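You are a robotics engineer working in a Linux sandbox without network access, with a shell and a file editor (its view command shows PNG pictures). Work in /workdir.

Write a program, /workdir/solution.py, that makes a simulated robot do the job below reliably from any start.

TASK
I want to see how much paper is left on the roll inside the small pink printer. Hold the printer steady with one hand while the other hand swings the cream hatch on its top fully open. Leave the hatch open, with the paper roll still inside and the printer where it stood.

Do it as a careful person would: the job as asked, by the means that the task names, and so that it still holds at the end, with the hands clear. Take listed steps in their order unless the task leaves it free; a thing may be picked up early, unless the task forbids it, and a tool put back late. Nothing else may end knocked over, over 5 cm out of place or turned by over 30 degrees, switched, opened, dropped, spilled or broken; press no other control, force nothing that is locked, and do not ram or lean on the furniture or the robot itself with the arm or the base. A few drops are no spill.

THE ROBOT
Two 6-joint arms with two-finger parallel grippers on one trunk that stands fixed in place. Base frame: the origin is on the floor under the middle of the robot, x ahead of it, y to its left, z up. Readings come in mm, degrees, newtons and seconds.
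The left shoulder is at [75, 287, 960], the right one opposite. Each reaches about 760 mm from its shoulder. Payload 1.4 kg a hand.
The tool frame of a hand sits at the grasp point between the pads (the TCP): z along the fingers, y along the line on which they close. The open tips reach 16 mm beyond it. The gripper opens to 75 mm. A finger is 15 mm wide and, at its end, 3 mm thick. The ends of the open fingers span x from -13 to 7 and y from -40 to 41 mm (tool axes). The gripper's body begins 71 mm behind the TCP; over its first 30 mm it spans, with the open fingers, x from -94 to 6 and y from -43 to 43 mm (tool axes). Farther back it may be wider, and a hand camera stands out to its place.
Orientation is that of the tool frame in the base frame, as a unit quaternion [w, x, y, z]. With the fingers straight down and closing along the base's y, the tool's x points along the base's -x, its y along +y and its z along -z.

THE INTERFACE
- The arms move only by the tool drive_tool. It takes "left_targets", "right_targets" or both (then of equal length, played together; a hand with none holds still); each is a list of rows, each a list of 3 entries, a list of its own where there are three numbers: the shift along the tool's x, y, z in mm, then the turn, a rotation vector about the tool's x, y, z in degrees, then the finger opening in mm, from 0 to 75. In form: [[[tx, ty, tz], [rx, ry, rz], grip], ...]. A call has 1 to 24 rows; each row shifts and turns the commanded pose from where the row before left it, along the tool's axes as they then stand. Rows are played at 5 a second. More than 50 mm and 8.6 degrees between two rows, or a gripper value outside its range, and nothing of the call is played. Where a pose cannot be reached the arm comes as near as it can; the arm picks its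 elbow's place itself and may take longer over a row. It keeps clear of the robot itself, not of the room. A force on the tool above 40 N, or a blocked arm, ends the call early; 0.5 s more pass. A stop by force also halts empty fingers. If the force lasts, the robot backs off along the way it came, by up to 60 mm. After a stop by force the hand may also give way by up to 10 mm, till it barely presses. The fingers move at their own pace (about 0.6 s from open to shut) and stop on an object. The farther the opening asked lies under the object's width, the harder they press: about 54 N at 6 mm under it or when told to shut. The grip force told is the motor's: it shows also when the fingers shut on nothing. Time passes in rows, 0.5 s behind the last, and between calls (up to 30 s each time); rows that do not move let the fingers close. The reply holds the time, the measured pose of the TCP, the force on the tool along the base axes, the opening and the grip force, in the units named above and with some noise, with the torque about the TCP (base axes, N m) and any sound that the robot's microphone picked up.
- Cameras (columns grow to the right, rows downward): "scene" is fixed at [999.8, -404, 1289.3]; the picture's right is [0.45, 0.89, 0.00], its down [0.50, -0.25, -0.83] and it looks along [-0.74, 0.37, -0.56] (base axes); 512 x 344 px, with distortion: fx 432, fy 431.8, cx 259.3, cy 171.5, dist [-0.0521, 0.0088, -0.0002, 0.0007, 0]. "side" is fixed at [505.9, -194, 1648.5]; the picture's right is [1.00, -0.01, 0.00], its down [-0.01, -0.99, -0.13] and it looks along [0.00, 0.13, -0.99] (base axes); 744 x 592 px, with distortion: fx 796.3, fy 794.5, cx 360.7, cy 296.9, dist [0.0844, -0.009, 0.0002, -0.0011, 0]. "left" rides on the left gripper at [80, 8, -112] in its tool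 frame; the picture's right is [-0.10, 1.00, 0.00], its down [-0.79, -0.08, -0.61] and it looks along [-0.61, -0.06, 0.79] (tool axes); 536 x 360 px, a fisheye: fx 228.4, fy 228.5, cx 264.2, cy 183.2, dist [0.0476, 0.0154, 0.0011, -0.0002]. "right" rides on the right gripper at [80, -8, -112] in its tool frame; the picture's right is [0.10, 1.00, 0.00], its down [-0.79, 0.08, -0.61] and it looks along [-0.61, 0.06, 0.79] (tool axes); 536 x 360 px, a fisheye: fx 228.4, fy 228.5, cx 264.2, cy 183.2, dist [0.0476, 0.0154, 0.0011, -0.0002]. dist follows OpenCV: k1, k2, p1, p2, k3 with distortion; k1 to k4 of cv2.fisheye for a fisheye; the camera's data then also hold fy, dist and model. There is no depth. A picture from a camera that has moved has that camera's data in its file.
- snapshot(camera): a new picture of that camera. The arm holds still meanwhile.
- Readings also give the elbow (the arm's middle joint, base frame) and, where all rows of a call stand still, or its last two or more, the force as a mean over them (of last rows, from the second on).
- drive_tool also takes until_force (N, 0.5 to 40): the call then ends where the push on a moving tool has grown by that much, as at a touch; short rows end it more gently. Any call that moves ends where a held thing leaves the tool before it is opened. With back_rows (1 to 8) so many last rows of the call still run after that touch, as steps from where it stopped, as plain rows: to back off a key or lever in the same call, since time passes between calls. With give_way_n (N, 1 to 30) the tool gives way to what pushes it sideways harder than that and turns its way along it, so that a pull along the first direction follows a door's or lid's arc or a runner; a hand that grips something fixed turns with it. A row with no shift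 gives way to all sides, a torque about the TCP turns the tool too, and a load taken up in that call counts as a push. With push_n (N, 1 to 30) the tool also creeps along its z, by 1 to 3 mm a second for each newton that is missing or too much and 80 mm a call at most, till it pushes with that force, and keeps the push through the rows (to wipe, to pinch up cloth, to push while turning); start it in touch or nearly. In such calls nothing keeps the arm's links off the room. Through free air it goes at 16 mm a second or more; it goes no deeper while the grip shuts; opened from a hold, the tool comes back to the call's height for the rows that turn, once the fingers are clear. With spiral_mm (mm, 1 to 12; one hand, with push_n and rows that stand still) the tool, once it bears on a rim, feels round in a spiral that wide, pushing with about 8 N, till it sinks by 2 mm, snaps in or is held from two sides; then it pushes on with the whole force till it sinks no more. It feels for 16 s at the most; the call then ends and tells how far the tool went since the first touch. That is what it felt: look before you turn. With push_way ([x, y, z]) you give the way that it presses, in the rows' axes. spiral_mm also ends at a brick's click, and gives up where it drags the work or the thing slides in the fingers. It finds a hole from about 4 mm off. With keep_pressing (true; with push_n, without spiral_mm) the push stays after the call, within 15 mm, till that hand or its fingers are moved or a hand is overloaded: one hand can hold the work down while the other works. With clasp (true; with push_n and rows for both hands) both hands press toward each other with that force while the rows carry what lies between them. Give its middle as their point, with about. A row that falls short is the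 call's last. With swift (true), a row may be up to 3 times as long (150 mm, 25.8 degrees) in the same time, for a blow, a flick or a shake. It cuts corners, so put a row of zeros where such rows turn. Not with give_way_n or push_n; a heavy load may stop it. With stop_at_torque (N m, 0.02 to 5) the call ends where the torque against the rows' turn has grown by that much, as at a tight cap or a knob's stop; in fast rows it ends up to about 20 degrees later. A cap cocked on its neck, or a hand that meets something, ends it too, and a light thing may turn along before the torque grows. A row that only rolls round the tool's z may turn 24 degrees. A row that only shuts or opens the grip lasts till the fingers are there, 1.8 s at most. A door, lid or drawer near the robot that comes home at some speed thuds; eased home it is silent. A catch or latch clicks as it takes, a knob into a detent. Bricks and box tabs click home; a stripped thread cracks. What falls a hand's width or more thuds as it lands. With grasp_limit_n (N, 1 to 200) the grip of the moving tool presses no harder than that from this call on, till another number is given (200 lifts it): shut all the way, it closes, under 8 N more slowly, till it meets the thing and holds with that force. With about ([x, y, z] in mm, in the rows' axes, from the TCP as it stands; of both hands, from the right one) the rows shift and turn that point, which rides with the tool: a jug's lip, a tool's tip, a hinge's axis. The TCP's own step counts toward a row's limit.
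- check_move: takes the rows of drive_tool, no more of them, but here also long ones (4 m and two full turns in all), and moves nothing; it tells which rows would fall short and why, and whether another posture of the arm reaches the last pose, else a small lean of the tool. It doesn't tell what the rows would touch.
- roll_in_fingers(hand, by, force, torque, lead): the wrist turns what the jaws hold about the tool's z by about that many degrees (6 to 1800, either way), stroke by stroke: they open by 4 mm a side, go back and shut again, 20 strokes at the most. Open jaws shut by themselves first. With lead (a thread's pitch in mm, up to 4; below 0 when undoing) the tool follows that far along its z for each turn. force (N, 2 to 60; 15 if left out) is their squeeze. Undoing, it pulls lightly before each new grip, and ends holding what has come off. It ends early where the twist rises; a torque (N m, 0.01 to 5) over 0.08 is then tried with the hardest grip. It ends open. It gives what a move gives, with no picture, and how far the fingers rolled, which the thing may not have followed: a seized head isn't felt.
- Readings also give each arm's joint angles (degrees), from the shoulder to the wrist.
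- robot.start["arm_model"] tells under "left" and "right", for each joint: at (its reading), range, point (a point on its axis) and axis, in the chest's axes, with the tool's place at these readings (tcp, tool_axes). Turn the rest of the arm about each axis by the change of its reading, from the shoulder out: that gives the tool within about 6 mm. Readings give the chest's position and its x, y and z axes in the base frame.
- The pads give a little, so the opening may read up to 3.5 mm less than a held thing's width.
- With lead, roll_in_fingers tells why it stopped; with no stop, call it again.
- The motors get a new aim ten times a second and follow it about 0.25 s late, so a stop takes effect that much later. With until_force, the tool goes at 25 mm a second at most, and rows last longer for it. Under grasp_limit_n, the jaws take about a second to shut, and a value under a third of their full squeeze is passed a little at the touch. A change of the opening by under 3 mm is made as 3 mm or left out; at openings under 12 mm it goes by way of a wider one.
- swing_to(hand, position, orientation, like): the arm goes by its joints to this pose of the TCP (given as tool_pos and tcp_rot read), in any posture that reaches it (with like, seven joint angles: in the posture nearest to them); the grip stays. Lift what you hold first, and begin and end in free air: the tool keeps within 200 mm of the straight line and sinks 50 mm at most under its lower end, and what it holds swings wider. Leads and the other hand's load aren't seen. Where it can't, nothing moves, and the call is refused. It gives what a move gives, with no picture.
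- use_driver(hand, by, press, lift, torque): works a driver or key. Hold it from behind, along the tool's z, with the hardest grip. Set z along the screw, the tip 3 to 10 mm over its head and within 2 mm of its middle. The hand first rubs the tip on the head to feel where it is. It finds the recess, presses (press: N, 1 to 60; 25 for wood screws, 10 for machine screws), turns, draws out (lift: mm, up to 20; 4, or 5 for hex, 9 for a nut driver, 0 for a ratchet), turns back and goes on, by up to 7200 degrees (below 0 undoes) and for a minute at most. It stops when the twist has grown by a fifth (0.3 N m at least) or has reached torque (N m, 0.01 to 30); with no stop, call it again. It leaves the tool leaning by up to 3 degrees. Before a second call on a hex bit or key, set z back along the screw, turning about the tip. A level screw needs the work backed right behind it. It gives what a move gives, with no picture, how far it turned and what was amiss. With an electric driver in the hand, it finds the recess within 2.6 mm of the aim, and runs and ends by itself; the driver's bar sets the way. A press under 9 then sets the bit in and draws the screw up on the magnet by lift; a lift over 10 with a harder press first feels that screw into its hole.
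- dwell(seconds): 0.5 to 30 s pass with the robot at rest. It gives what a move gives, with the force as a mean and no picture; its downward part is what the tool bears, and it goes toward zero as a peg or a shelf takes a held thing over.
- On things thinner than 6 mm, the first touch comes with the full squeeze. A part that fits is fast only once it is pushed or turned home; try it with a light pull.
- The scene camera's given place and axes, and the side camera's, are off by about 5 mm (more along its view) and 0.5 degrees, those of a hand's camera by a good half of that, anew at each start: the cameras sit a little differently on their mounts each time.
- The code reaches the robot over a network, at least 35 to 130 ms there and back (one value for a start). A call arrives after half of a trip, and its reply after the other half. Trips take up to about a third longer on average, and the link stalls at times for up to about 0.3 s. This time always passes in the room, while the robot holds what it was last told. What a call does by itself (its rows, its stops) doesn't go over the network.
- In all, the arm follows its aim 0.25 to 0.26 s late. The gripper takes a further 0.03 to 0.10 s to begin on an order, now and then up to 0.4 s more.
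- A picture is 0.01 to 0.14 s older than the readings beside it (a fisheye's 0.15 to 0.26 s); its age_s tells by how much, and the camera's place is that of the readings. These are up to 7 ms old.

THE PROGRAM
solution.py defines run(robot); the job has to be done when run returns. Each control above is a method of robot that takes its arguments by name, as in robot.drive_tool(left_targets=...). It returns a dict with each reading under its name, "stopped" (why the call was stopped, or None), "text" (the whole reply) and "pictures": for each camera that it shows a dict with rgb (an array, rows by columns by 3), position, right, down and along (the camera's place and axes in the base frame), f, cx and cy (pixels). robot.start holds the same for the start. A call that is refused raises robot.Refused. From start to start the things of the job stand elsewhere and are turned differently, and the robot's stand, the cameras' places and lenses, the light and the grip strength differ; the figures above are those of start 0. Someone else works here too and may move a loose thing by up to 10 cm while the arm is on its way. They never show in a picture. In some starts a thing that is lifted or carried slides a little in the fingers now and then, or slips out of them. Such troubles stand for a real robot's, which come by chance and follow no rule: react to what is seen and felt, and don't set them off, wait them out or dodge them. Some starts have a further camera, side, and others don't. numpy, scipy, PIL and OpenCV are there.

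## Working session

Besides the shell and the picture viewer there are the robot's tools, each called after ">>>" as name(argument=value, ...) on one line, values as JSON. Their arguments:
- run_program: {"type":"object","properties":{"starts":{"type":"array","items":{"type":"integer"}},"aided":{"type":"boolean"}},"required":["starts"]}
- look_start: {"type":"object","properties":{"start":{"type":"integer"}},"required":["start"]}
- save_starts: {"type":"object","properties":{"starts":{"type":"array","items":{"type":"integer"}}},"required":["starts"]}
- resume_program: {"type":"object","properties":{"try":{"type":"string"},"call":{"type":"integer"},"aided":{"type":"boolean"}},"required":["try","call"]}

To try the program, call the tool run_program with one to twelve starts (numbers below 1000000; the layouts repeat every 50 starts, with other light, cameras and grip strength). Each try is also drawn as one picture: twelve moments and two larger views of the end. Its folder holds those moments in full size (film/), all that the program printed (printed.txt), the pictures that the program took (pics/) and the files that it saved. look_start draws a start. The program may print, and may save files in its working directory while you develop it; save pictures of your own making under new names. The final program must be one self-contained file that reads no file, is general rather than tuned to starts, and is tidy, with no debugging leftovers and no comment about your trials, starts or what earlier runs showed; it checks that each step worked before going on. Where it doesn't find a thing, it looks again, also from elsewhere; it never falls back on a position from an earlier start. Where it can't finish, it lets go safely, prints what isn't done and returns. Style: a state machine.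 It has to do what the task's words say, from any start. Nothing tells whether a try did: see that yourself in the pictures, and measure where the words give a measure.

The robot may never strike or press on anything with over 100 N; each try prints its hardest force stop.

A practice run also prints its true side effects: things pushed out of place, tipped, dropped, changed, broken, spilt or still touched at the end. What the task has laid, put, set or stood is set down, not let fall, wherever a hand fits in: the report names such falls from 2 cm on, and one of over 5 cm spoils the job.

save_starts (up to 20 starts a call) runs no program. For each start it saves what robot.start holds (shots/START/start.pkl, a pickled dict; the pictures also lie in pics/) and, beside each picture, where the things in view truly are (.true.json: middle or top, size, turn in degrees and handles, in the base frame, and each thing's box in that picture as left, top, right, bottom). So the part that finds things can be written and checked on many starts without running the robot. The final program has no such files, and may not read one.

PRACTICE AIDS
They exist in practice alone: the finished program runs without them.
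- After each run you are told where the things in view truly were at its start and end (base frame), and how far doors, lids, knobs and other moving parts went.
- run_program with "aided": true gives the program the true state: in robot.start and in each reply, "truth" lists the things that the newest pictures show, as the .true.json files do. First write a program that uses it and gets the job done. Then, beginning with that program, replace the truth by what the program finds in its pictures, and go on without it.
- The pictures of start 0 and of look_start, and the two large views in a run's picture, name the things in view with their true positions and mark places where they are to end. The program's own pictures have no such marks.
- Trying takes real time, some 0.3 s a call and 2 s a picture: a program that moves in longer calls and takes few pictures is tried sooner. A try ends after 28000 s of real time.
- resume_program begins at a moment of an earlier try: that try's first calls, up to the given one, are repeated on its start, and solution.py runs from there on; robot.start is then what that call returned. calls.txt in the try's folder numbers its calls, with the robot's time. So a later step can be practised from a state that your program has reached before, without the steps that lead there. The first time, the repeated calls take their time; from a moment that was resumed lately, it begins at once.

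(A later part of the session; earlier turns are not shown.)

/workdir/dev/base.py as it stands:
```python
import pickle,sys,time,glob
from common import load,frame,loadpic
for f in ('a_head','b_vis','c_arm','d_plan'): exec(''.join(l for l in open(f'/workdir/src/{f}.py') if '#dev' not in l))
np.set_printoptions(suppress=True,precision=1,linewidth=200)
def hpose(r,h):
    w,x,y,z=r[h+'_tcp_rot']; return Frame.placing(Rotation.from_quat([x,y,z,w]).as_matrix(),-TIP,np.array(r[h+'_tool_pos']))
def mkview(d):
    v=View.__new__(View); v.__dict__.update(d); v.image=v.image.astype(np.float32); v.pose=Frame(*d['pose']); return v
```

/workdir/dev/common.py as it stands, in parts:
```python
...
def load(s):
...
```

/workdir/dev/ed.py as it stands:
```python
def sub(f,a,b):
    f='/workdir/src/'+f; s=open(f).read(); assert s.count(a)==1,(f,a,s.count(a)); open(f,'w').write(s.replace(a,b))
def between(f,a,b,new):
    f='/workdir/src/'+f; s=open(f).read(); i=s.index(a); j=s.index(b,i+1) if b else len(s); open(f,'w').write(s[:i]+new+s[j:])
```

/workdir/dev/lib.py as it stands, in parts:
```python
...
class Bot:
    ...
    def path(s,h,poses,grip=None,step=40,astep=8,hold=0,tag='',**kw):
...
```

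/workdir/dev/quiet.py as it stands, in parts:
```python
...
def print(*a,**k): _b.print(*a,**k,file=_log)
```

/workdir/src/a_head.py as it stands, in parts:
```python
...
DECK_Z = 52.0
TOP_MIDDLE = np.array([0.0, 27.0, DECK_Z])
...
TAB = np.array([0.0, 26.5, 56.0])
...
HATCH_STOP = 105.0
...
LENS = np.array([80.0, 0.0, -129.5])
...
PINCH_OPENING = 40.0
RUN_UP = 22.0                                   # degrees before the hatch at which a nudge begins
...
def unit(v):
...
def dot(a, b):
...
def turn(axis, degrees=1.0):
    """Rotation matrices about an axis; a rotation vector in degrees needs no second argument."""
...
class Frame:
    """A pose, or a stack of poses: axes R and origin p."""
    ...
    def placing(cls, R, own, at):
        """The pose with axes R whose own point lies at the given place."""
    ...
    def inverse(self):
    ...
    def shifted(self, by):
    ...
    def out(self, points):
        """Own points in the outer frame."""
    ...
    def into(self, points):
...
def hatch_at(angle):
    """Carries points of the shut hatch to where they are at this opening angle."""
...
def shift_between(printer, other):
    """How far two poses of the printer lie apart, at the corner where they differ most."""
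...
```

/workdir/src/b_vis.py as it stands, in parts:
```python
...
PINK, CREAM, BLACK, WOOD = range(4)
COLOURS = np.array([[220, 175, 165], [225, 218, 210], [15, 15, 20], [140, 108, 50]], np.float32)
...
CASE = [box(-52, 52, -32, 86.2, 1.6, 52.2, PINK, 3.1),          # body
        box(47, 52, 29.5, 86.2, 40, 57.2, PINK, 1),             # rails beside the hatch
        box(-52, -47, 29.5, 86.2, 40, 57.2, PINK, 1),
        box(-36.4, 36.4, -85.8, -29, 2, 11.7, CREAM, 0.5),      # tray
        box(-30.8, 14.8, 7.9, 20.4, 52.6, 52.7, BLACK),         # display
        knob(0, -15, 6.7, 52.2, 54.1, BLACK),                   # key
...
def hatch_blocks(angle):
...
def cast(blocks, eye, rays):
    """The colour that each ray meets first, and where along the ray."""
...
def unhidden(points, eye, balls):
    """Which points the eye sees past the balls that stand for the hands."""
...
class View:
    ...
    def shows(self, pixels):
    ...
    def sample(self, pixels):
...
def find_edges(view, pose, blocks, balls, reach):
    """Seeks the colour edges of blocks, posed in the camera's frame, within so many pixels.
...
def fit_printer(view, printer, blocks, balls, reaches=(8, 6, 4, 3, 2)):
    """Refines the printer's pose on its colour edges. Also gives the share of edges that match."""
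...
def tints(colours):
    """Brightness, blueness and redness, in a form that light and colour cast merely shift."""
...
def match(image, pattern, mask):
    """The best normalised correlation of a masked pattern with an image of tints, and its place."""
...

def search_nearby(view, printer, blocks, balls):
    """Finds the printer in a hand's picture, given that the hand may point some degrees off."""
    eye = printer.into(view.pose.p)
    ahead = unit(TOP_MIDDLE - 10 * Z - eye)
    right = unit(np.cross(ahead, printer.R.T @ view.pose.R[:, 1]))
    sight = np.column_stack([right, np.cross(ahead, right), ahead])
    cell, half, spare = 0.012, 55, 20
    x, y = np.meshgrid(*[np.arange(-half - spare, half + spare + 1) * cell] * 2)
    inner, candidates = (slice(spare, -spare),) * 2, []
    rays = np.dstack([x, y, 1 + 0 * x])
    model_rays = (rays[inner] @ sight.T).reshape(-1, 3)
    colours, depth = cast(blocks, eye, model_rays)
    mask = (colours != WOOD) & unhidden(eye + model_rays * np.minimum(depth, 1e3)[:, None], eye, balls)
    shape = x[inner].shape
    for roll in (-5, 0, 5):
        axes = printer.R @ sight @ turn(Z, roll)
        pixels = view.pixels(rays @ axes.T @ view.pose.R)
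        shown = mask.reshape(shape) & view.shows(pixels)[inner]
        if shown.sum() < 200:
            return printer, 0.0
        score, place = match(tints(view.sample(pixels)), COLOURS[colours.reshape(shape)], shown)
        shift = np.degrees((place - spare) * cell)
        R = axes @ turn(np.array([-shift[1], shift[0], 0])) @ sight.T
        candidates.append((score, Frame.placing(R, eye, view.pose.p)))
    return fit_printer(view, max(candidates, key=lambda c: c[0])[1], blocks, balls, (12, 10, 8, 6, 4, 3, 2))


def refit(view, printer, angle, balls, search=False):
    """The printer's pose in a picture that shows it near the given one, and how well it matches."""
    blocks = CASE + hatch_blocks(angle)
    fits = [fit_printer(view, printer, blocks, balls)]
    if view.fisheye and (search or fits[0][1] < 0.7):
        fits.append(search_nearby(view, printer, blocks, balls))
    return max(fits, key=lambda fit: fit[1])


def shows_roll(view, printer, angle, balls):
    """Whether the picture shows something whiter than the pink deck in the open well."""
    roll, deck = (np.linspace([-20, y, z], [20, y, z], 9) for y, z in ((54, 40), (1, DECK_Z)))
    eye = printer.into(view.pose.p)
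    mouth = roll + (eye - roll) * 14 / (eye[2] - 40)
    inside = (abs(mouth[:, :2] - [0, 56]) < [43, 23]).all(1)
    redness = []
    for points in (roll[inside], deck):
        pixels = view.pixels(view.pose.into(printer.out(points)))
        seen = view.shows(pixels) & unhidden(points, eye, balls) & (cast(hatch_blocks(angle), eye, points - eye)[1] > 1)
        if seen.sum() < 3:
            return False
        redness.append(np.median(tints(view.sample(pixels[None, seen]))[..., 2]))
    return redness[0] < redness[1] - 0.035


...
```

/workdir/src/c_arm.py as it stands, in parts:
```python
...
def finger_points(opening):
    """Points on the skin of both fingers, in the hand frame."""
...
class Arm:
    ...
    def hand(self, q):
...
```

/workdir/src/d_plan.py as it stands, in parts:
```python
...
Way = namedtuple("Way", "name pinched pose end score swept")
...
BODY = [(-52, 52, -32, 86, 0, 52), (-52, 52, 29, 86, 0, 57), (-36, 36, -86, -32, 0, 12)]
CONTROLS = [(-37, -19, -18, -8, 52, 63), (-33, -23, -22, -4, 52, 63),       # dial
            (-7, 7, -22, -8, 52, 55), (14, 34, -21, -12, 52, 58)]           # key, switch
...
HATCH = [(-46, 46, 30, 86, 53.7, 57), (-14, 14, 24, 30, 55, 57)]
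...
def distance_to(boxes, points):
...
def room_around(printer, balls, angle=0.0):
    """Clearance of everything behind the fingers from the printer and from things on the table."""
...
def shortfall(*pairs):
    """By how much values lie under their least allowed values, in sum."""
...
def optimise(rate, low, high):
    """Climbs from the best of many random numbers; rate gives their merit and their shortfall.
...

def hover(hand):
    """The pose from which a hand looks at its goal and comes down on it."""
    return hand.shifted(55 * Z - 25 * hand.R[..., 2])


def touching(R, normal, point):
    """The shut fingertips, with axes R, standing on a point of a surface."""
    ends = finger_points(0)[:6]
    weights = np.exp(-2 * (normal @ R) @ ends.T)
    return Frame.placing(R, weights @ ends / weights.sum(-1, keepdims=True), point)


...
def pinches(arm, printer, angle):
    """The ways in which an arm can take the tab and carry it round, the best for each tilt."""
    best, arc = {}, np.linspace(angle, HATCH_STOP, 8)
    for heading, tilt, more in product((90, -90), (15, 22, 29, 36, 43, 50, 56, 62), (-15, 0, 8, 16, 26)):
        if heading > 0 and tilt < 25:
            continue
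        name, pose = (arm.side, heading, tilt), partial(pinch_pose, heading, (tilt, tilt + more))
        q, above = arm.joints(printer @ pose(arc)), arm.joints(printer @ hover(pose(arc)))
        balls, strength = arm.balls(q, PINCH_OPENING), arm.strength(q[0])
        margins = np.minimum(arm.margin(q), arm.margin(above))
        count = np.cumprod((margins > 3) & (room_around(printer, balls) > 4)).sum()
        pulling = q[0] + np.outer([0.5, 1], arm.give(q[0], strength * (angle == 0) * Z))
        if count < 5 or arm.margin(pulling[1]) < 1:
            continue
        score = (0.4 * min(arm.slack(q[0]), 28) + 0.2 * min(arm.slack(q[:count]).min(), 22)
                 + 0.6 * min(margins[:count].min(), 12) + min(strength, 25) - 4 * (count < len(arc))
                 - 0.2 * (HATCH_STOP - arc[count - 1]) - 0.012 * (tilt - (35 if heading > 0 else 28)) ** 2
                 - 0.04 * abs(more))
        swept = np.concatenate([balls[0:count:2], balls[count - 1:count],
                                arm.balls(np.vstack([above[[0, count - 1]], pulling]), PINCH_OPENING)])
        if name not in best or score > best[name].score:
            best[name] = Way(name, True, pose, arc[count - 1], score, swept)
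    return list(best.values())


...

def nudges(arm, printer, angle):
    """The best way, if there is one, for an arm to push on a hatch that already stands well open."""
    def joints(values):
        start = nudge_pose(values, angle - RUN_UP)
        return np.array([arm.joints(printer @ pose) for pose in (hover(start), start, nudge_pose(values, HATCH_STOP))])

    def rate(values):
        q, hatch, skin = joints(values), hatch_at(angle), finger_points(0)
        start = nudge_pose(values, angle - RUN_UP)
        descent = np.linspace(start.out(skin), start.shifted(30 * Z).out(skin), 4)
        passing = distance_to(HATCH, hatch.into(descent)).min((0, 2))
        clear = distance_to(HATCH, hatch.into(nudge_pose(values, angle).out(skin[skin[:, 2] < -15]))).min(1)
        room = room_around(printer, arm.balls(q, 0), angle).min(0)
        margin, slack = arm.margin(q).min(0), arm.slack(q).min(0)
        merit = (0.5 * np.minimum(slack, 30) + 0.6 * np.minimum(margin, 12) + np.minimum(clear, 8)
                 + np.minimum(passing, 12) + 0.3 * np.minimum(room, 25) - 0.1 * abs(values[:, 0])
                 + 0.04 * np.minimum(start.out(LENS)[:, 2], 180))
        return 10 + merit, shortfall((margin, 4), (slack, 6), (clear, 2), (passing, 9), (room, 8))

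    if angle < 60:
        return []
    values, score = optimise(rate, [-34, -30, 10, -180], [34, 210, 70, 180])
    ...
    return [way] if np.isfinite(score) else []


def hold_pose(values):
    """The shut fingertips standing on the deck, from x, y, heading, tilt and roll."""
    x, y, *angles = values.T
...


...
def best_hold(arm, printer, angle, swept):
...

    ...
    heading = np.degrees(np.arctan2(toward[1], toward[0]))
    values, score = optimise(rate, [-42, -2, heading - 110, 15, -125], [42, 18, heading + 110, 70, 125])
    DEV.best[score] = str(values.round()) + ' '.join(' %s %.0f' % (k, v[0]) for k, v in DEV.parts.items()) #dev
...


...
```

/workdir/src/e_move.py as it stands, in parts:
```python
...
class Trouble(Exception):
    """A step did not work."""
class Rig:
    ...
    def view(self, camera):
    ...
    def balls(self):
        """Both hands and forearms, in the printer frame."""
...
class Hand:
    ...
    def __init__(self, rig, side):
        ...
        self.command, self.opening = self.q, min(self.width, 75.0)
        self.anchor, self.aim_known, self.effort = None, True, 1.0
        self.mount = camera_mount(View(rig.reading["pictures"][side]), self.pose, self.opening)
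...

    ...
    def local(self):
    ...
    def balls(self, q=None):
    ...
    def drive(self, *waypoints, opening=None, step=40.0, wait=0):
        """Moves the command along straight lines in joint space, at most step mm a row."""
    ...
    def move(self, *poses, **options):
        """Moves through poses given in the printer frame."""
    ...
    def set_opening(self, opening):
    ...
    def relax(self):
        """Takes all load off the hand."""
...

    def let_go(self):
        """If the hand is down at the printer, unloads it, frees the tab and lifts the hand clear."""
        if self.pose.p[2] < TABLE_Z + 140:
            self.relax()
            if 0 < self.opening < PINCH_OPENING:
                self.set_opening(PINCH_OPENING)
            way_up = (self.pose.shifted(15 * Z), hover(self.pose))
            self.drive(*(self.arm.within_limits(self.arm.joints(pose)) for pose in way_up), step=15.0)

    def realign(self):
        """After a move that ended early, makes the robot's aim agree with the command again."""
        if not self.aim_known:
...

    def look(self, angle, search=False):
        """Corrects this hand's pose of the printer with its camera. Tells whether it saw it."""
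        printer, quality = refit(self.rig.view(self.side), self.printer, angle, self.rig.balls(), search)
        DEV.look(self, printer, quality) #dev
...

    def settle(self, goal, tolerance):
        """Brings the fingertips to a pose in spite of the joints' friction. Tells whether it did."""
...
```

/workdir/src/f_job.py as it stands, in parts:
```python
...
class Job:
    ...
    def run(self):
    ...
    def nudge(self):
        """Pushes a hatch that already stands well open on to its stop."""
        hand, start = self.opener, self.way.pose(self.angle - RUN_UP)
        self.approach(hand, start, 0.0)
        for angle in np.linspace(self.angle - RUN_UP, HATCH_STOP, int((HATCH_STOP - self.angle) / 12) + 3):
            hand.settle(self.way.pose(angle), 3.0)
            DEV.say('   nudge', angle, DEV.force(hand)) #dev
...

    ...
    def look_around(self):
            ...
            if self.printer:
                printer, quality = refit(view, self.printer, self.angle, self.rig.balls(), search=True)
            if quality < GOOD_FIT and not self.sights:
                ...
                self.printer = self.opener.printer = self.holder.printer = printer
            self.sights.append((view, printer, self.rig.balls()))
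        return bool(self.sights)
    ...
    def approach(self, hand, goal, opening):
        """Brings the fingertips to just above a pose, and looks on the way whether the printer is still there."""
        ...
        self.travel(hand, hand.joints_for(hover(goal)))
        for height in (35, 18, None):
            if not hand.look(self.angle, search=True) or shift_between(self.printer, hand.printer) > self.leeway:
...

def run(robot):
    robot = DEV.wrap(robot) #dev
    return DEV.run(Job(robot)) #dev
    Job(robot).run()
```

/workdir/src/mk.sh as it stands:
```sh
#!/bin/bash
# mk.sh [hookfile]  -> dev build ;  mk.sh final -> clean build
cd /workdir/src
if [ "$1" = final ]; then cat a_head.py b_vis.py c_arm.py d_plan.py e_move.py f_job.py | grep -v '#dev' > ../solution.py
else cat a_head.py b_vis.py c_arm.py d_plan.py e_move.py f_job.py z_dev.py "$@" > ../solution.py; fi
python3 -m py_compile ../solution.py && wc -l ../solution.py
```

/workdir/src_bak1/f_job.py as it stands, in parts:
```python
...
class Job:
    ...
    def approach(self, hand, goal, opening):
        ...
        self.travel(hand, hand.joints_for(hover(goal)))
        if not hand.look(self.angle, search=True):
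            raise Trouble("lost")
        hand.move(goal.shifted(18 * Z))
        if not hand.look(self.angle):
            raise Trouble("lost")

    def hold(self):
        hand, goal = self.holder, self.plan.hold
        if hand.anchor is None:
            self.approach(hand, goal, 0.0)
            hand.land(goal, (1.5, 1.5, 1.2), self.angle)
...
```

View /workdir/dev/t.png

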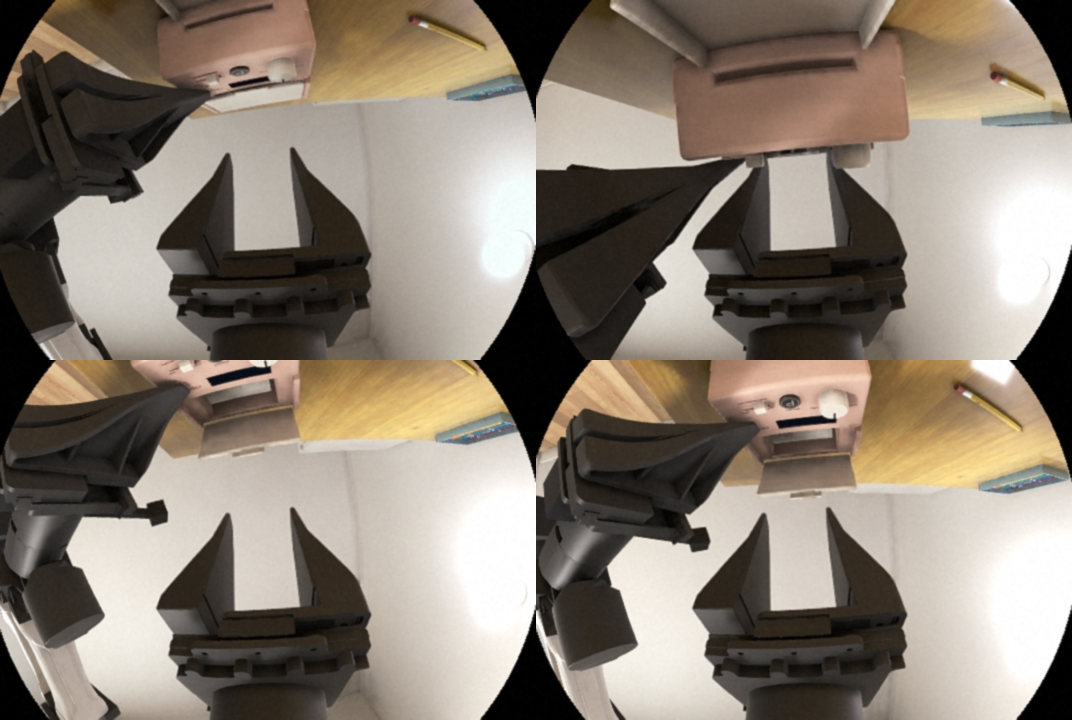

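```bash
cd /workdir/src; grep "look l" ../runs/015_start1/log.txt | tail -7 | cut -c1-100; python3 - <<'EOF'
import sys; sys.path.insert(0,'/workdir/dev')
from ed import *
between('d_plan.py','def hover(hand):','def touching(','''def hover(hand, share=1.0):
    """The pose from which a hand looks at its goal and comes down on it, or a share of the way there."""
    up = np.clip(DECK_Z + 55 - hand.p[..., 2:], 20, 55)
    return hand.shifted(share * (up * Z - (80 - up) * hand.R[..., 2]))


def sight_margin(hand):
    """By how many degrees the middle of the printer's top lies inside the picture of a hand's camera."""
    x, y, z = np.moveaxis(dot(np.swapaxes(hand.R, -1, -2), (TOP_MIDDLE - hand.out(LENS))[..., None, :]), -1, 0)
    return np.minimum(44 - abs(np.degrees(np.arctan2(x, z)) + 38), 55 - abs(np.degrees(np.arctan2(y, np.hypot(x, z)))))


''')
sub('d_plan.py','''                 - 0.04 * abs(more))''','''                 - 0.04 * abs(more) - 2 * shortfall((sight_margin(hover(pose(angle))), 10)))''')
between('d_plan.py','def nudges(arm','def hold_pose(','''def run_up(pose, angle):
    """Where a nudge begins: short of the hatch, and not under it."""
    start = pose(angle - RUN_UP)
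    return start.shifted(-np.maximum(start.p[..., 1:2] + 12 - hatch_at(angle).out(TAB)[1], 0) * Y)


def nudges(arm, printer, angle):
    """The best way, if there is one, for an arm to push on a hatch that already stands well open."""
    def joints(pose):
        start = run_up(pose, angle)
        return np.array([arm.joints(printer @ p) for p in (hover(start), start, pose(angle), pose(HATCH_STOP))])

    def rate(values):
        pose, hatch, skin = partial(nudge_pose, values), hatch_at(angle), finger_points(0)
        q, start = joints(pose), run_up(pose, angle)
        descent = np.linspace(start.out(skin), hover(start, 0.6).out(skin), 5)
        passing = np.minimum(distance_to(HATCH, hatch.into(descent)).min((0, 2)),
                             distance_to(BODY + CONTROLS, descent[0]).min(1))
        clear = distance_to(HATCH, hatch.into(pose(angle).out(skin[skin[:, 2] < -10]))).min(1)
        room = room_around(printer, arm.balls(q, 0), angle).min(0)
        margin, slack = arm.margin(q).min(0), arm.slack(q).min(0)
        sight = np.minimum(sight_margin(start), sight_margin(hover(start)))
        merit = (0.5 * np.minimum(slack, 30) + 0.6 * np.minimum(margin, 12) + np.minimum(clear, 6)
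                 + np.minimum(passing, 12) + 0.3 * np.minimum(room, 25) - 0.1 * abs(values[:, 0])
                 + 0.04 * np.minimum(start.out(LENS)[:, 2], 180) + 0.5 * np.minimum(sight, 25))
        return merit, shortfall((margin, 4), (slack, 6), (clear, 2), (passing, 9), (room, 8), (sight, 10))

    if angle < 45:
        return []
    values, score = optimise(rate, [-34, -30, 10, -180], [34, 210, 70, 180])
    pose = partial(nudge_pose, values)
    way = Way((arm.side, "nudge"), False, pose, HATCH_STOP, score, arm.balls(joints(pose), 0))
    return [way] if np.isfinite(score) else []


''')
between('e_move.py','    def let_go(self):','    def realign(','''    def let_go(self):
        """If the hand is at the printer, unloads it, frees the tab and lifts the hand clear."""
        if self.at_work:
            self.relax()
            if 0 < self.opening < PINCH_OPENING:
                self.set_opening(PINCH_OPENING)
            way_up = [self.arm.joints(self.printer @ pose) for pose in (self.local.shifted(15 * Z), hover(self.local))]
            self.drive(*map(self.arm.within_limits, way_up), step=15.0)
            self.at_work = False

''')
sub('e_move.py','self.anchor, self.aim_known, self.effort = None, True, 1.0','self.anchor, self.effort = None, 1.0\n        self.aim_known, self.at_work = True, False')
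between('f_job.py','        for height in (35, 18, None):','\n\ndef run(robot)','''        if not hand.look(self.angle, search=True):
            raise Trouble(f"the {hand.side} camera does not show the printer")
        if shift_between(self.printer, hand.printer) > self.leeway:
            self.leeway += 15
            raise Trouble("the printer is not where it was seen")
        hand.at_work = True
        for share in (0.5, 0.25):
            hand.move(hover(goal, share), step=20.0)
            hand.look(self.angle)
''')
between('f_job.py','        hand, start = self.opener, self.way.pose(self.angle - RUN_UP)','            hand.settle(self.way.pose(angle), 3.0)','''        hand, start = self.opener, run_up(self.way.pose, self.angle)
        self.approach(hand, start, 0.0)
        hand.settle(start, 3.0)
        for angle in np.linspace(self.angle - 8, HATCH_STOP, int((HATCH_STOP - self.angle) / 12) + 2):
''')
between('b_vis.py','def refit(view','def shows_roll','''def refit(view, printer, angle, balls, search=False):
    """The printer's pose in a picture that shows it near the given one, and how well it matches."""
    blocks = CASE + hatch_blocks(angle)
    fits = [fit_printer(view, printer, blocks, balls)]
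    if view.fisheye and (search or fits[0][1] < 0.7):
        fits.append(search_nearby(view, printer, blocks, balls))
    if angle > 0:
        fits += [fit_printer(view, guess, CASE, balls) for guess, quality in fits if quality < 0.7]
    return max(fits, key=lambda fit: fit[1])


''')
EOF
./mk.sh x3.py; cd ../dev; export OMP_NUM_THREADS=1; (A=54 python3 tplan.py 1 9 15 7 3 4 > /tmp/p1.txt &  A=92 python3 tplan.py 1 9 15 7 3 4 22 28 > /tmp/p2.txt; wait); cat /tmp/p1.txt /tmp/p2.txt
```

```text
   #33 look l 0.50 d [-1.5 -0.6 -0.2] 1 toe [ 2.2 26.5 52.7]
   #85 look l 0.21 d [ 1.9 10.4 -7.8] 1 toe [ -3.5  17.4 177. ]
   #107 look l 0.19 d [-3.1 10.9 44.8] 16 toe [  4.5  36.7 124.4]
   #130 look l 0.13 d [ -6.2 -13.6 -12.8] 8 toe [  5.9  31.7 193.5]
   #152 look l 0.24 d [16.  21.4 40.8] 17 toe [-11.1  26.2 131.1]
   #174 look l 0.20 d [-2.   1.1 -2.1] 4 toe [  8.5  26.9 169.5]
   #198 look l 0.22 d [13.3 16.6 42.6] 17 toe [ -5.8  29.4 129. ]
1272 ../solution.py
1 r [ 34 140 27 -51] 105 sl 43 S 30 hv 66 [ 42 0 144 70 -98] cap 12 H 16 c 8 r 13 s 163 m 14 a 11 lens 110 6s
9 l [-7 42 27 51] 105 sl 38 S 30 hv 84 [42 -2 89 65 74] cap 12 H 24 c 8 r 24 s 35 m 35 a 13 lens 92 7s
15 r [ 23 86 67 105] 105 sl 31 S 16 hv 61 [-35 10 27 68 -89] cap 14 H 19 c 8 r 25 s 206 m 31 a 13 lens 101 10s
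7 l [ 34 135 26 -53] 105 sl 57 S 30 hv 82 [-39 6 -56 46 78] cap 14 H 30 c 8 r 18 s 35 m 31 a 25 lens 132 8s
3 l [ 34 176 47 -33] 105 sl 53 S 30 hv 140 [-38 10 -40 58 76] cap 14 H 25 c 8 r 25 s 36 m 37 a 79 lens 108 13s
4 l [-34 -1 50 33] 105 sl 38 S 29 hv 43 [-9 1 67 53 60] cap 26 H 30 c 5 r 27 s 34 m 32 a 11 lens 104 7s
1 l [ 0 130 52 -105] 105 sl 32 S 17 hv 29 [ 36 14 -178 70 -89] cap 14 H 21 c 9 r 22 s 240 m 22 a 10 lens 97 4s
9 l [ -0 54 51 104] 105 sl 88 S 30 hv 31 [-39 8 21 67 -89] cap 14 H 28 c 8 r 27 s 35 m 33 a 14 lens 103 6s
15 l [ 0 61 49 98] 105 sl 52 S 23 hv 71 [ 39 -1 122 70 84] cap 14 H 26 c 8 r 23 s 36 m 32 a 14 lens 91 10s
7 l [ -0 121 50 -103] 105 sl 62 S 30 hv 40 [ 39 1 -145 66 -92] cap 14 H 30 c 8 r 27 s 152 m 34 a 15 lens 109 8s
3 l [ 31 169 60 -93] 105 sl 59 S 30 hv 119 [-38 10 -53 47 66] cap 14 H 24 c 8 r 29 s 37 m 38 a 67 lens 121 12s
4 r [ 0 63 52 110] 105 sl 51 S 28 hv 39 [-38 10 -4 65 94] cap 15 H 28 c 9 r 26 s 41 m 35 a 15 lens 115 9s
22 r [ 0 62 51 107] 105 sl 71 S 30 hv 45 [-39 7 -16 66 94] cap 14 H 30 c 8 r 25 s 127 m 27 a 15 lens 113 8s
28 r [ -1 42 47 119] 105 sl 54 S 30 hv 74 [ 28 13 -151 51 -77] cap 20 H 30 c 8 r 29 s 57 m 39 a 36 lens 123 12s
```

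```bash
cd /workdir/dev; cat > t.py <<'EOF'
from base import *
L=pickle.load(open('../runs/015_start1/log.pkl','rb'))
W=Frame.placing(turn(np.array([-0.5,-0.2,-166])),TOP_MIDDLE,np.array([568.2,-110.2,801]))
V={v['n']:v for v in L['views'] if v['cam']=='left'}
own,q=refit(mkview(V[25]['view']),W,0,V[25]['balls'],True); print(q,'eye err',own.into(V[25]['view']['pose'][1])-W.into(V[25]['view']['pose'][1]))
ims=[]
for n in (85,107,130,152,174,198):
    view=mkview(V[n]['view']); b=V[n]['balls']; none=np.zeros((0,4)); B=CASE+hatch_blocks(54)
    r=[fit_printer(view,own,B,b),fit_printer(view,own,CASE,b),fit_printer(view,own,B,none),search_nearby(view,own,B,b),search_nearby(view,W,B,b),search_nearby(view,W,CASE,b),search_nearby(view,W,B,none)]
    print(n,['%.2f'%x[1] for x in r],len(find_edges(view,view.pose.inverse()@r[0][0],B,b,2)[0]))
    p=max(r,key=lambda x:x[1])[0]; pts,px,nm,off,w=find_edges(view,view.pose.inverse()@p,B,b,2)
    im=cv2.resize(V[n]['view']['image'][:170,130:400,::-1],None,fx=2,fy=2)
    for a,o,ww in zip(px,off,w): cv2.circle(im,(int(2*(a[0]-130)+1),int(2*a[1]+1)),1,(0,255,0) if ww>0 and abs(o)<1 else (0,0,255),-1)
    ims.append(im)
cv2.imwrite('t.png',np.vstack([np.hstack(ims[:2]),np.hstack(ims[2:4])]))
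EOF
python3 t.py
```

```text
0.8353413654618473 eye err [-10.6 -18.5  -7.7]
85 ['0.65', '0.77', '0.62', '0.09', '0.10', '0.65', '0.10'] 159
107 ['0.76', '0.85', '0.70', '0.11', '0.18', '0.76', '0.17'] 149
130 ['0.26', '0.24', '0.24', '0.73', '0.11', '0.24', '0.11'] 175
152 ['0.64', '0.76', '0.59', '0.18', '0.24', '0.72', '0.22'] 168
174 ['0.70', '0.82', '0.65', '0.17', '0.08', '0.85', '0.07'] 153
198 ['0.65', '0.76', '0.61', '0.13', '0.22', '0.43', '0.20'] 157
```

View /workdir/dev/t.png

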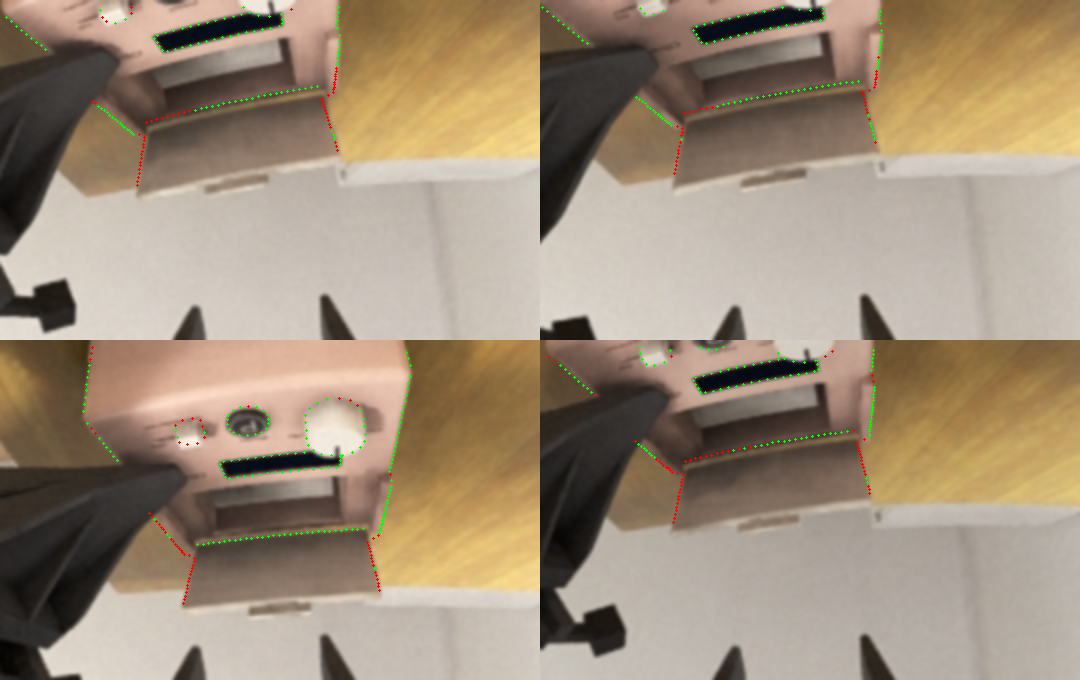

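```bash
cd /workdir/src; python3 - <<'EOF'
import sys; sys.path.insert(0,'/workdir/dev')
from ed import *
between('b_vis.py','def search_nearby(view','def shows_roll','''def search_nearby(view, printer, angle, balls):
    """Roughly finds the printer in a hand's picture, given that the hand may point some degrees off."""
    eye = printer.into(view.pose.p)
    ahead = unit(TOP_MIDDLE - 10 * Z - eye)
    right = unit(np.cross(ahead, printer.R.T @ view.pose.R[:, 1]))
    sight = np.column_stack([right, np.cross(ahead, right), ahead])
    cell, half, spare = 0.012, 55, 20
    x, y = np.meshgrid(*[np.arange(-half - spare, half + spare + 1) * cell] * 2)
    inner, candidates = (slice(spare, -spare),) * 2, []
    rays = np.dstack([x, y, 1 + 0 * x])
    model_rays = (rays[inner] @ sight.T).reshape(-1, 3)
    colours, depth = cast(CASE + hatch_blocks(angle), eye, model_rays)
    points = eye + model_rays * np.minimum(depth, 1e3)[:, None]
    shaded = (angle > 0) & (abs(points[:, 0]) < 47) & (points[:, 1:] > [30, 51]).all(1)      # open hatch and well
    mask = (colours != WOOD) & ~shaded & unhidden(points, eye, balls)
    shape = x[inner].shape
    for roll in (-5, 0, 5):
        axes = printer.R @ sight @ turn(Z, roll)
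        pixels = view.pixels(rays @ axes.T @ view.pose.R)
        shown = mask.reshape(shape) & view.shows(pixels)[inner]
        if shown.sum() < 200:
            return printer
        score, place = match(tints(view.sample(pixels)), COLOURS[colours.reshape(shape)], shown)
        shift = np.degrees((place - spare) * cell)
        R = axes @ turn(np.array([-shift[1], shift[0], 0])) @ sight.T
        candidates.append((score, Frame.placing(R, eye, view.pose.p)))
    return max(candidates, key=lambda c: c[0])[1]


def refit(view, printer, angle, balls, wide=False):
    """The printer's pose in a picture that shows it near the given one, and how well it matches."""
    models = [CASE + hatch_blocks(angle), CASE] if angle > 0 else [CASE + hatch_blocks(0)]
    fits = [fit_printer(view, printer, blocks, balls) for blocks in models]
    shifts = np.vstack([0 * Z, 20 * view.pose.R.T[1:], -20 * view.pose.R.T[1:]])
    for shift in shifts if wide else shifts[:1]:
        if view.fisheye and max(quality for _, quality in fits) < 0.7:
            guess = search_nearby(view, printer.shifted(shift), angle, balls)
            fits += [fit_printer(view, guess, blocks, balls, (12, 10, 8, 6, 4, 3, 2)) for blocks in models]
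    return max(fits, key=lambda fit: fit[1])


''')
sub('e_move.py','def look(self, angle, search=False):','def look(self, angle, wide=False):')
sub('e_move.py','self.rig.balls(), search)','self.rig.balls(), wide)')
sub('f_job.py','self.rig.balls(), search=True)','self.rig.balls())')
sub('f_job.py','hand.look(self.angle, search=True)','hand.look(self.angle, wide=True)')
EOF
./mk.sh x3.py; cd ../dev; cat > t.py <<'EOF'
from base import *
L=pickle.load(open('../runs/015_start1/log.pkl','rb'))
W=Frame.placing(turn(np.array([-0.5,-0.2,-166])),TOP_MIDDLE,np.array([568.2,-110.2,801]))
V={v['n']:v for v in L['views']}; g=np.random.default_rng(0)
for n in (8,25,73,85,107,130,152,174,198):
    view=mkview(V[n]['view']); b=V[n]['balls']; a=V[n]['angle']; t=time.time()
    p,q=refit(view,W,a,b,True); t=time.time()-t; out=[]
    for k in range(6):
        eye=p.into(view.pose.p); G=Frame.placing(turn(unit(g.normal(size=3))*6)@p.R,eye,view.pose.p+22*unit(g.normal(size=3)))
        p2,q2=refit(view,G,a,b,True); out.append('%.2f/%.0f'%(q2,shift_between(p,p2)))
    print(n,V[n]['cam'],'%.2f %.1fs'%(q,t),*out,flush=True)
EOF
python3 t.py
```

```text
1275 ../solution.py
8 right 0.83 0.1s 0.83/0 0.84/0 0.84/0 0.83/0 0.83/0 0.83/0
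25 left 0.84 0.2s 0.83/0 0.83/0 0.83/0 0.83/0 0.83/0 0.83/0
73 right 0.83 0.4s 0.82/0 0.83/0 0.82/0 0.82/0 0.83/0 0.82/0
85 left 0.80 0.7s 0.76/0 0.78/0 0.76/5 0.75/4 0.77/0 0.77/1
107 left 0.47 1.0s 0.86/27 0.47/50 0.39/31 0.38/42 0.21/17 0.47/13
130 left 0.30 1.1s 0.77/73 0.78/73 0.20/39 0.45/86 0.77/73 0.77/73
152 left 0.75 0.7s 0.70/2 0.71/4 0.72/2 0.73/2 0.34/42 0.81/4
174 left 0.36 1.1s 0.77/17 0.85/17 0.83/17 0.44/37 0.76/17 0.82/17
198 left 0.66 1.0s 0.75/5 0.78/0 0.73/6 0.75/1 0.76/0 0.75/5
```

```bash
cd /workdir/dev; cat > t.py <<'EOF'
from base import *
import base
L=pickle.load(open('../runs/015_start1/log.pkl','rb'))
W=Frame.placing(turn(np.array([-0.5,-0.2,-166])),TOP_MIDDLE,np.array([568.2,-110.2,801]))
V={v['n']:v for v in L['views']}; ims=[]; m0=base.match
def m(image,pattern,mask):
    s,pl=m0(image,pattern,mask); a=np.clip((image-[1.2,-0.6,-0.1])*[255,350,350],0,255).astype(np.uint8); b=np.zeros_like(a); h=len(mask)
    b[pl[1]:pl[1]+h,pl[0]:pl[0]+h]=np.clip((tints(pattern)-[1.2,-0.6,-0.1])*[255,350,350],0,255)*mask[...,None]; ims.append(np.vstack([a,b])); print('%.2f'%s,pl-20,end='; '); return s,pl
base.match=m
for n in (107,130,174):
    view=mkview(V[n]['view']); search_nearby(view,W,54,V[n]['balls']); print()
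cv2.imwrite('t.png',cv2.resize(np.hstack(ims[1::3]),None,fx=2.2,fy=2.2))
EOF
python3 t.py
```

```text
Traceback (most recent call last):
  File "/workdir/dev/t.py", line 12, in <module>
    cv2.imwrite('t.png',cv2.resize(np.hstack(ims[1::3]),None,fx=2.2,fy=2.2))
                                   ~~~~~~~~~^^^^^^^^^^^
ValueError: need at least one array to concatenate
```

View /workdir/dev/t.png

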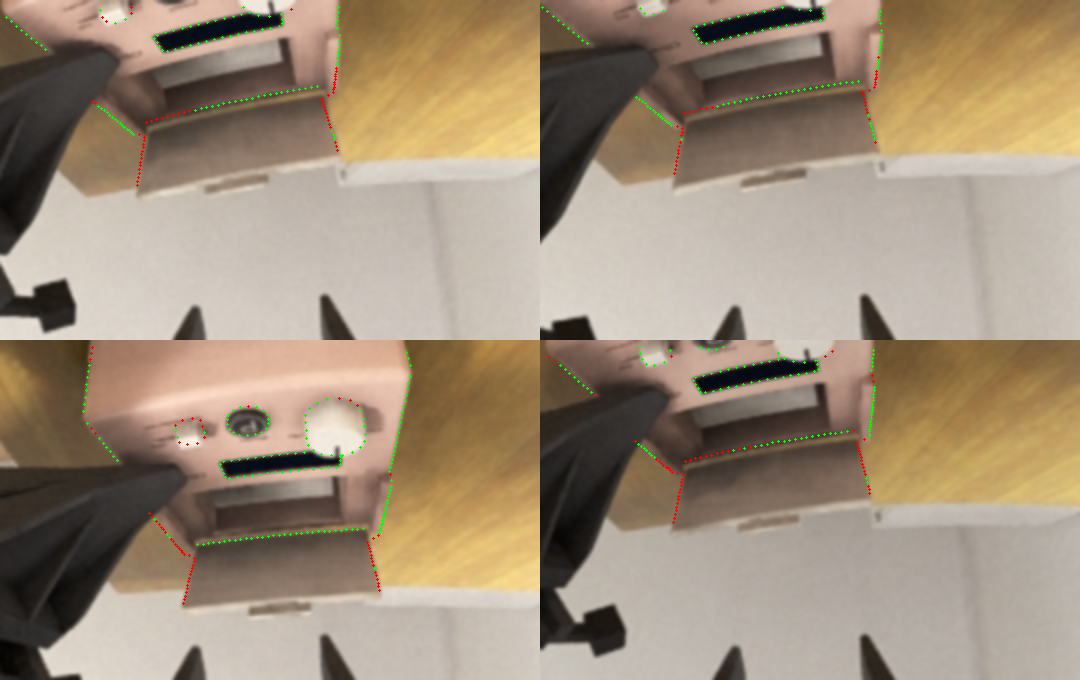

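```bash
cd /workdir/src; python3 - <<'EOF'
import sys; sys.path.insert(0,'/workdir/dev')
from ed import *
between('b_vis.py','    mask = (colours != WOOD) & ~shaded','        shift = np.degrees((place','''    mask = ((colours != WOOD) & ~shaded & unhidden(points, eye, balls)).reshape(x[inner].shape)
    if mask.sum() < 100:
        return printer
    for roll in (-5, 0, 5):
        axes = printer.R @ sight @ turn(Z, roll)
        pixels = view.pixels(rays @ axes.T @ view.pose.R)
        image = np.where(view.shows(pixels)[..., None], view.sample(pixels), 0.8 * COLOURS[PINK])
        score, place = match(tints(image), COLOURS[colours.reshape(mask.shape)], mask)
''')
sub('b_vis.py','cell, half, spare = 0.012, 55, 20','cell, half, spare = 0.012, 55, 26')
sub('d_plan.py','[-42, -2, heading - 110, 15, -125], [42, 18,','[-39, -2, heading - 110, 15, -125], [39, 18,')
EOF
./mk.sh x3.py; cd ../dev; cat > tref.py <<'EOF'
from base import *
L=pickle.load(open('../runs/015_start1/log.pkl','rb'))
W=Frame.placing(turn(np.array([-0.5,-0.2,-166])),TOP_MIDDLE,np.array([568.2,-110.2,801]))
V={v['n']:v for v in L['views']}; g=np.random.default_rng(0)
for n in (5,6,8,25,73,85,107,130,152,174,198):
    view=mkview(V[n]['view']); b=V[n]['balls']; a=V[n]['angle']; t=time.time()
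    p,q=refit(view,W,a,b,True); t=time.time()-t; out=[]
    for k in range(6):
        eye=p.into(view.pose.p); G=Frame.placing(turn(unit(g.normal(size=3))*6)@p.R,eye,view.pose.p+22*unit(g.normal(size=3)))
        p2,q2=refit(view,G,a,b,True); out.append('%.2f/%.0f'%(q2,shift_between(p,p2)))
    print(n,V[n]['cam'],'%.2f %.1fs'%(q,t),*out,flush=True)
EOF
python3 tref.py
```

```text
1274 ../solution.py
5 left 0.92 0.3s 0.92/1 0.93/1 0.93/1 0.92/2 0.92/1 0.92/1
6 right 0.69 0.9s 0.69/1 0.72/1 0.72/0 0.68/1 0.73/1 0.72/1
8 right 0.83 0.1s 0.84/0 0.84/0 0.83/0 0.83/0 0.83/0 0.84/0
25 left 0.84 0.3s 0.83/0 0.83/0 0.83/0 0.83/0 0.83/0 0.83/0
73 right 0.83 0.4s 0.82/0 0.83/0 0.82/0 0.83/0 0.81/0 0.82/0
85 left 0.77 0.6s 0.80/1 0.79/1 0.77/1 0.75/2 0.78/1 0.78/0
107 left 0.84 0.6s 0.85/0 0.84/0 0.88/1 0.85/0 0.87/0 0.80/3
130 left 0.83 0.7s 0.77/3 0.76/3 0.78/3 0.76/3 0.78/3 0.77/3
152 left 0.70 0.4s 0.79/3 0.74/6 0.80/3 0.72/2 0.74/6 0.72/7
174 left 0.74 0.4s 0.77/9 0.77/7 0.76/8 0.74/9 0.76/5 0.81/5
198 left 0.75 0.6s 0.80/2 0.75/0 0.76/4 0.75/5 0.75/4 0.70/3
```

```bash
cd /workdir/dev; cat > sm.py <<'EOF'
import sys,glob,re
for d in sorted(glob.glob(f'/workdir/runs/{sys.argv[1]}_start*'),key=lambda d:int(d.split('start')[-1])):
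    out=[]; st=''; qs=[]; n0=0; last=None
    def flush():
        global qs,last
        if qs and st in('hold','pinch','nudge'): out.append('%s%d q%.2f'%(st[0].upper(),len(qs),min(qs)))
        if last: out.append(last)
        qs=[]; last=None
    for l in open(d+'/log.txt'):
        w=l.split()
        if not w: continue
        if w[0]=='STATE': flush(); st=w[1]
        elif w[0]=='plan':
            m=re.search(r'plan (.)\w+ (.*) ([\d.]+) \[ *(-?\d+).*cap (\d+) +H (\d+).*apart (\d+) +lens (\d+)',l); g=m.groups(); out.append('| %s %s e%.0f x%s c%s H%s a%s L%s'%(g[0],re.sub(r'\.\d*| +(?= )|,','',g[1]),float(g[2]),*g[3:]))
        elif len(w)>3 and w[1]=='look': qs.append(float(w[3]))
        elif len(w)>3 and w[1]=='pull': last='%sN>%.0f'%(w[2],float(w[4]))
        elif w[0]=='angle' and float(w[1])>3: out.append('A'+w[1]+('(%s)'%w[4] if len(w)>4 else ''))
        elif w[0]=='TROUBLE': flush(); out.append('!!'+l[8:].split(';')[0].split(':')[-1].strip()+'!!')
        elif w[0]=='Traceback': out.append('CRASH')
    print(d.split('start')[-1],*out)
EOF
python3 sm.py 015 | cut -c1-300
```

```text
1 | l 90 (62 70) e105 x34 c17 H30 a4 L115 H6 q0.72 P5 q0.49 16.0N>56 -4.0N>103 !!the held thing left the tool!! A52.5(54.1) | l 90 (50 76) e90 x33 c15 H19 a25 L121 H6 q0.80 P1 q0.21 !!the printer is not where it was seen!! A54.4(54.0) | l 90 (56 72) e98 x34 c15 H21 a18 L147 H6 q0.83 P1 q0.19 !!the p
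11 | r 90 (36 36) e105 x-39 c13 H21 a11 L118 H6 q0.87 P5 q0.81 19.0N>4 !!the held thing left the tool!! A64.4(62.9) | l [-21 45 29 97] e105 x39 c14 H30 a21 L118 H6 q0.65 N3 q0.83 A105.2(105.0)
19 | r 90 (29 29) e105 x-36 c14 H19 a10 L115 H6 q0.76 P5 q0.83 19.0N>31 -9.0N>108 A105.0(105.0)
```

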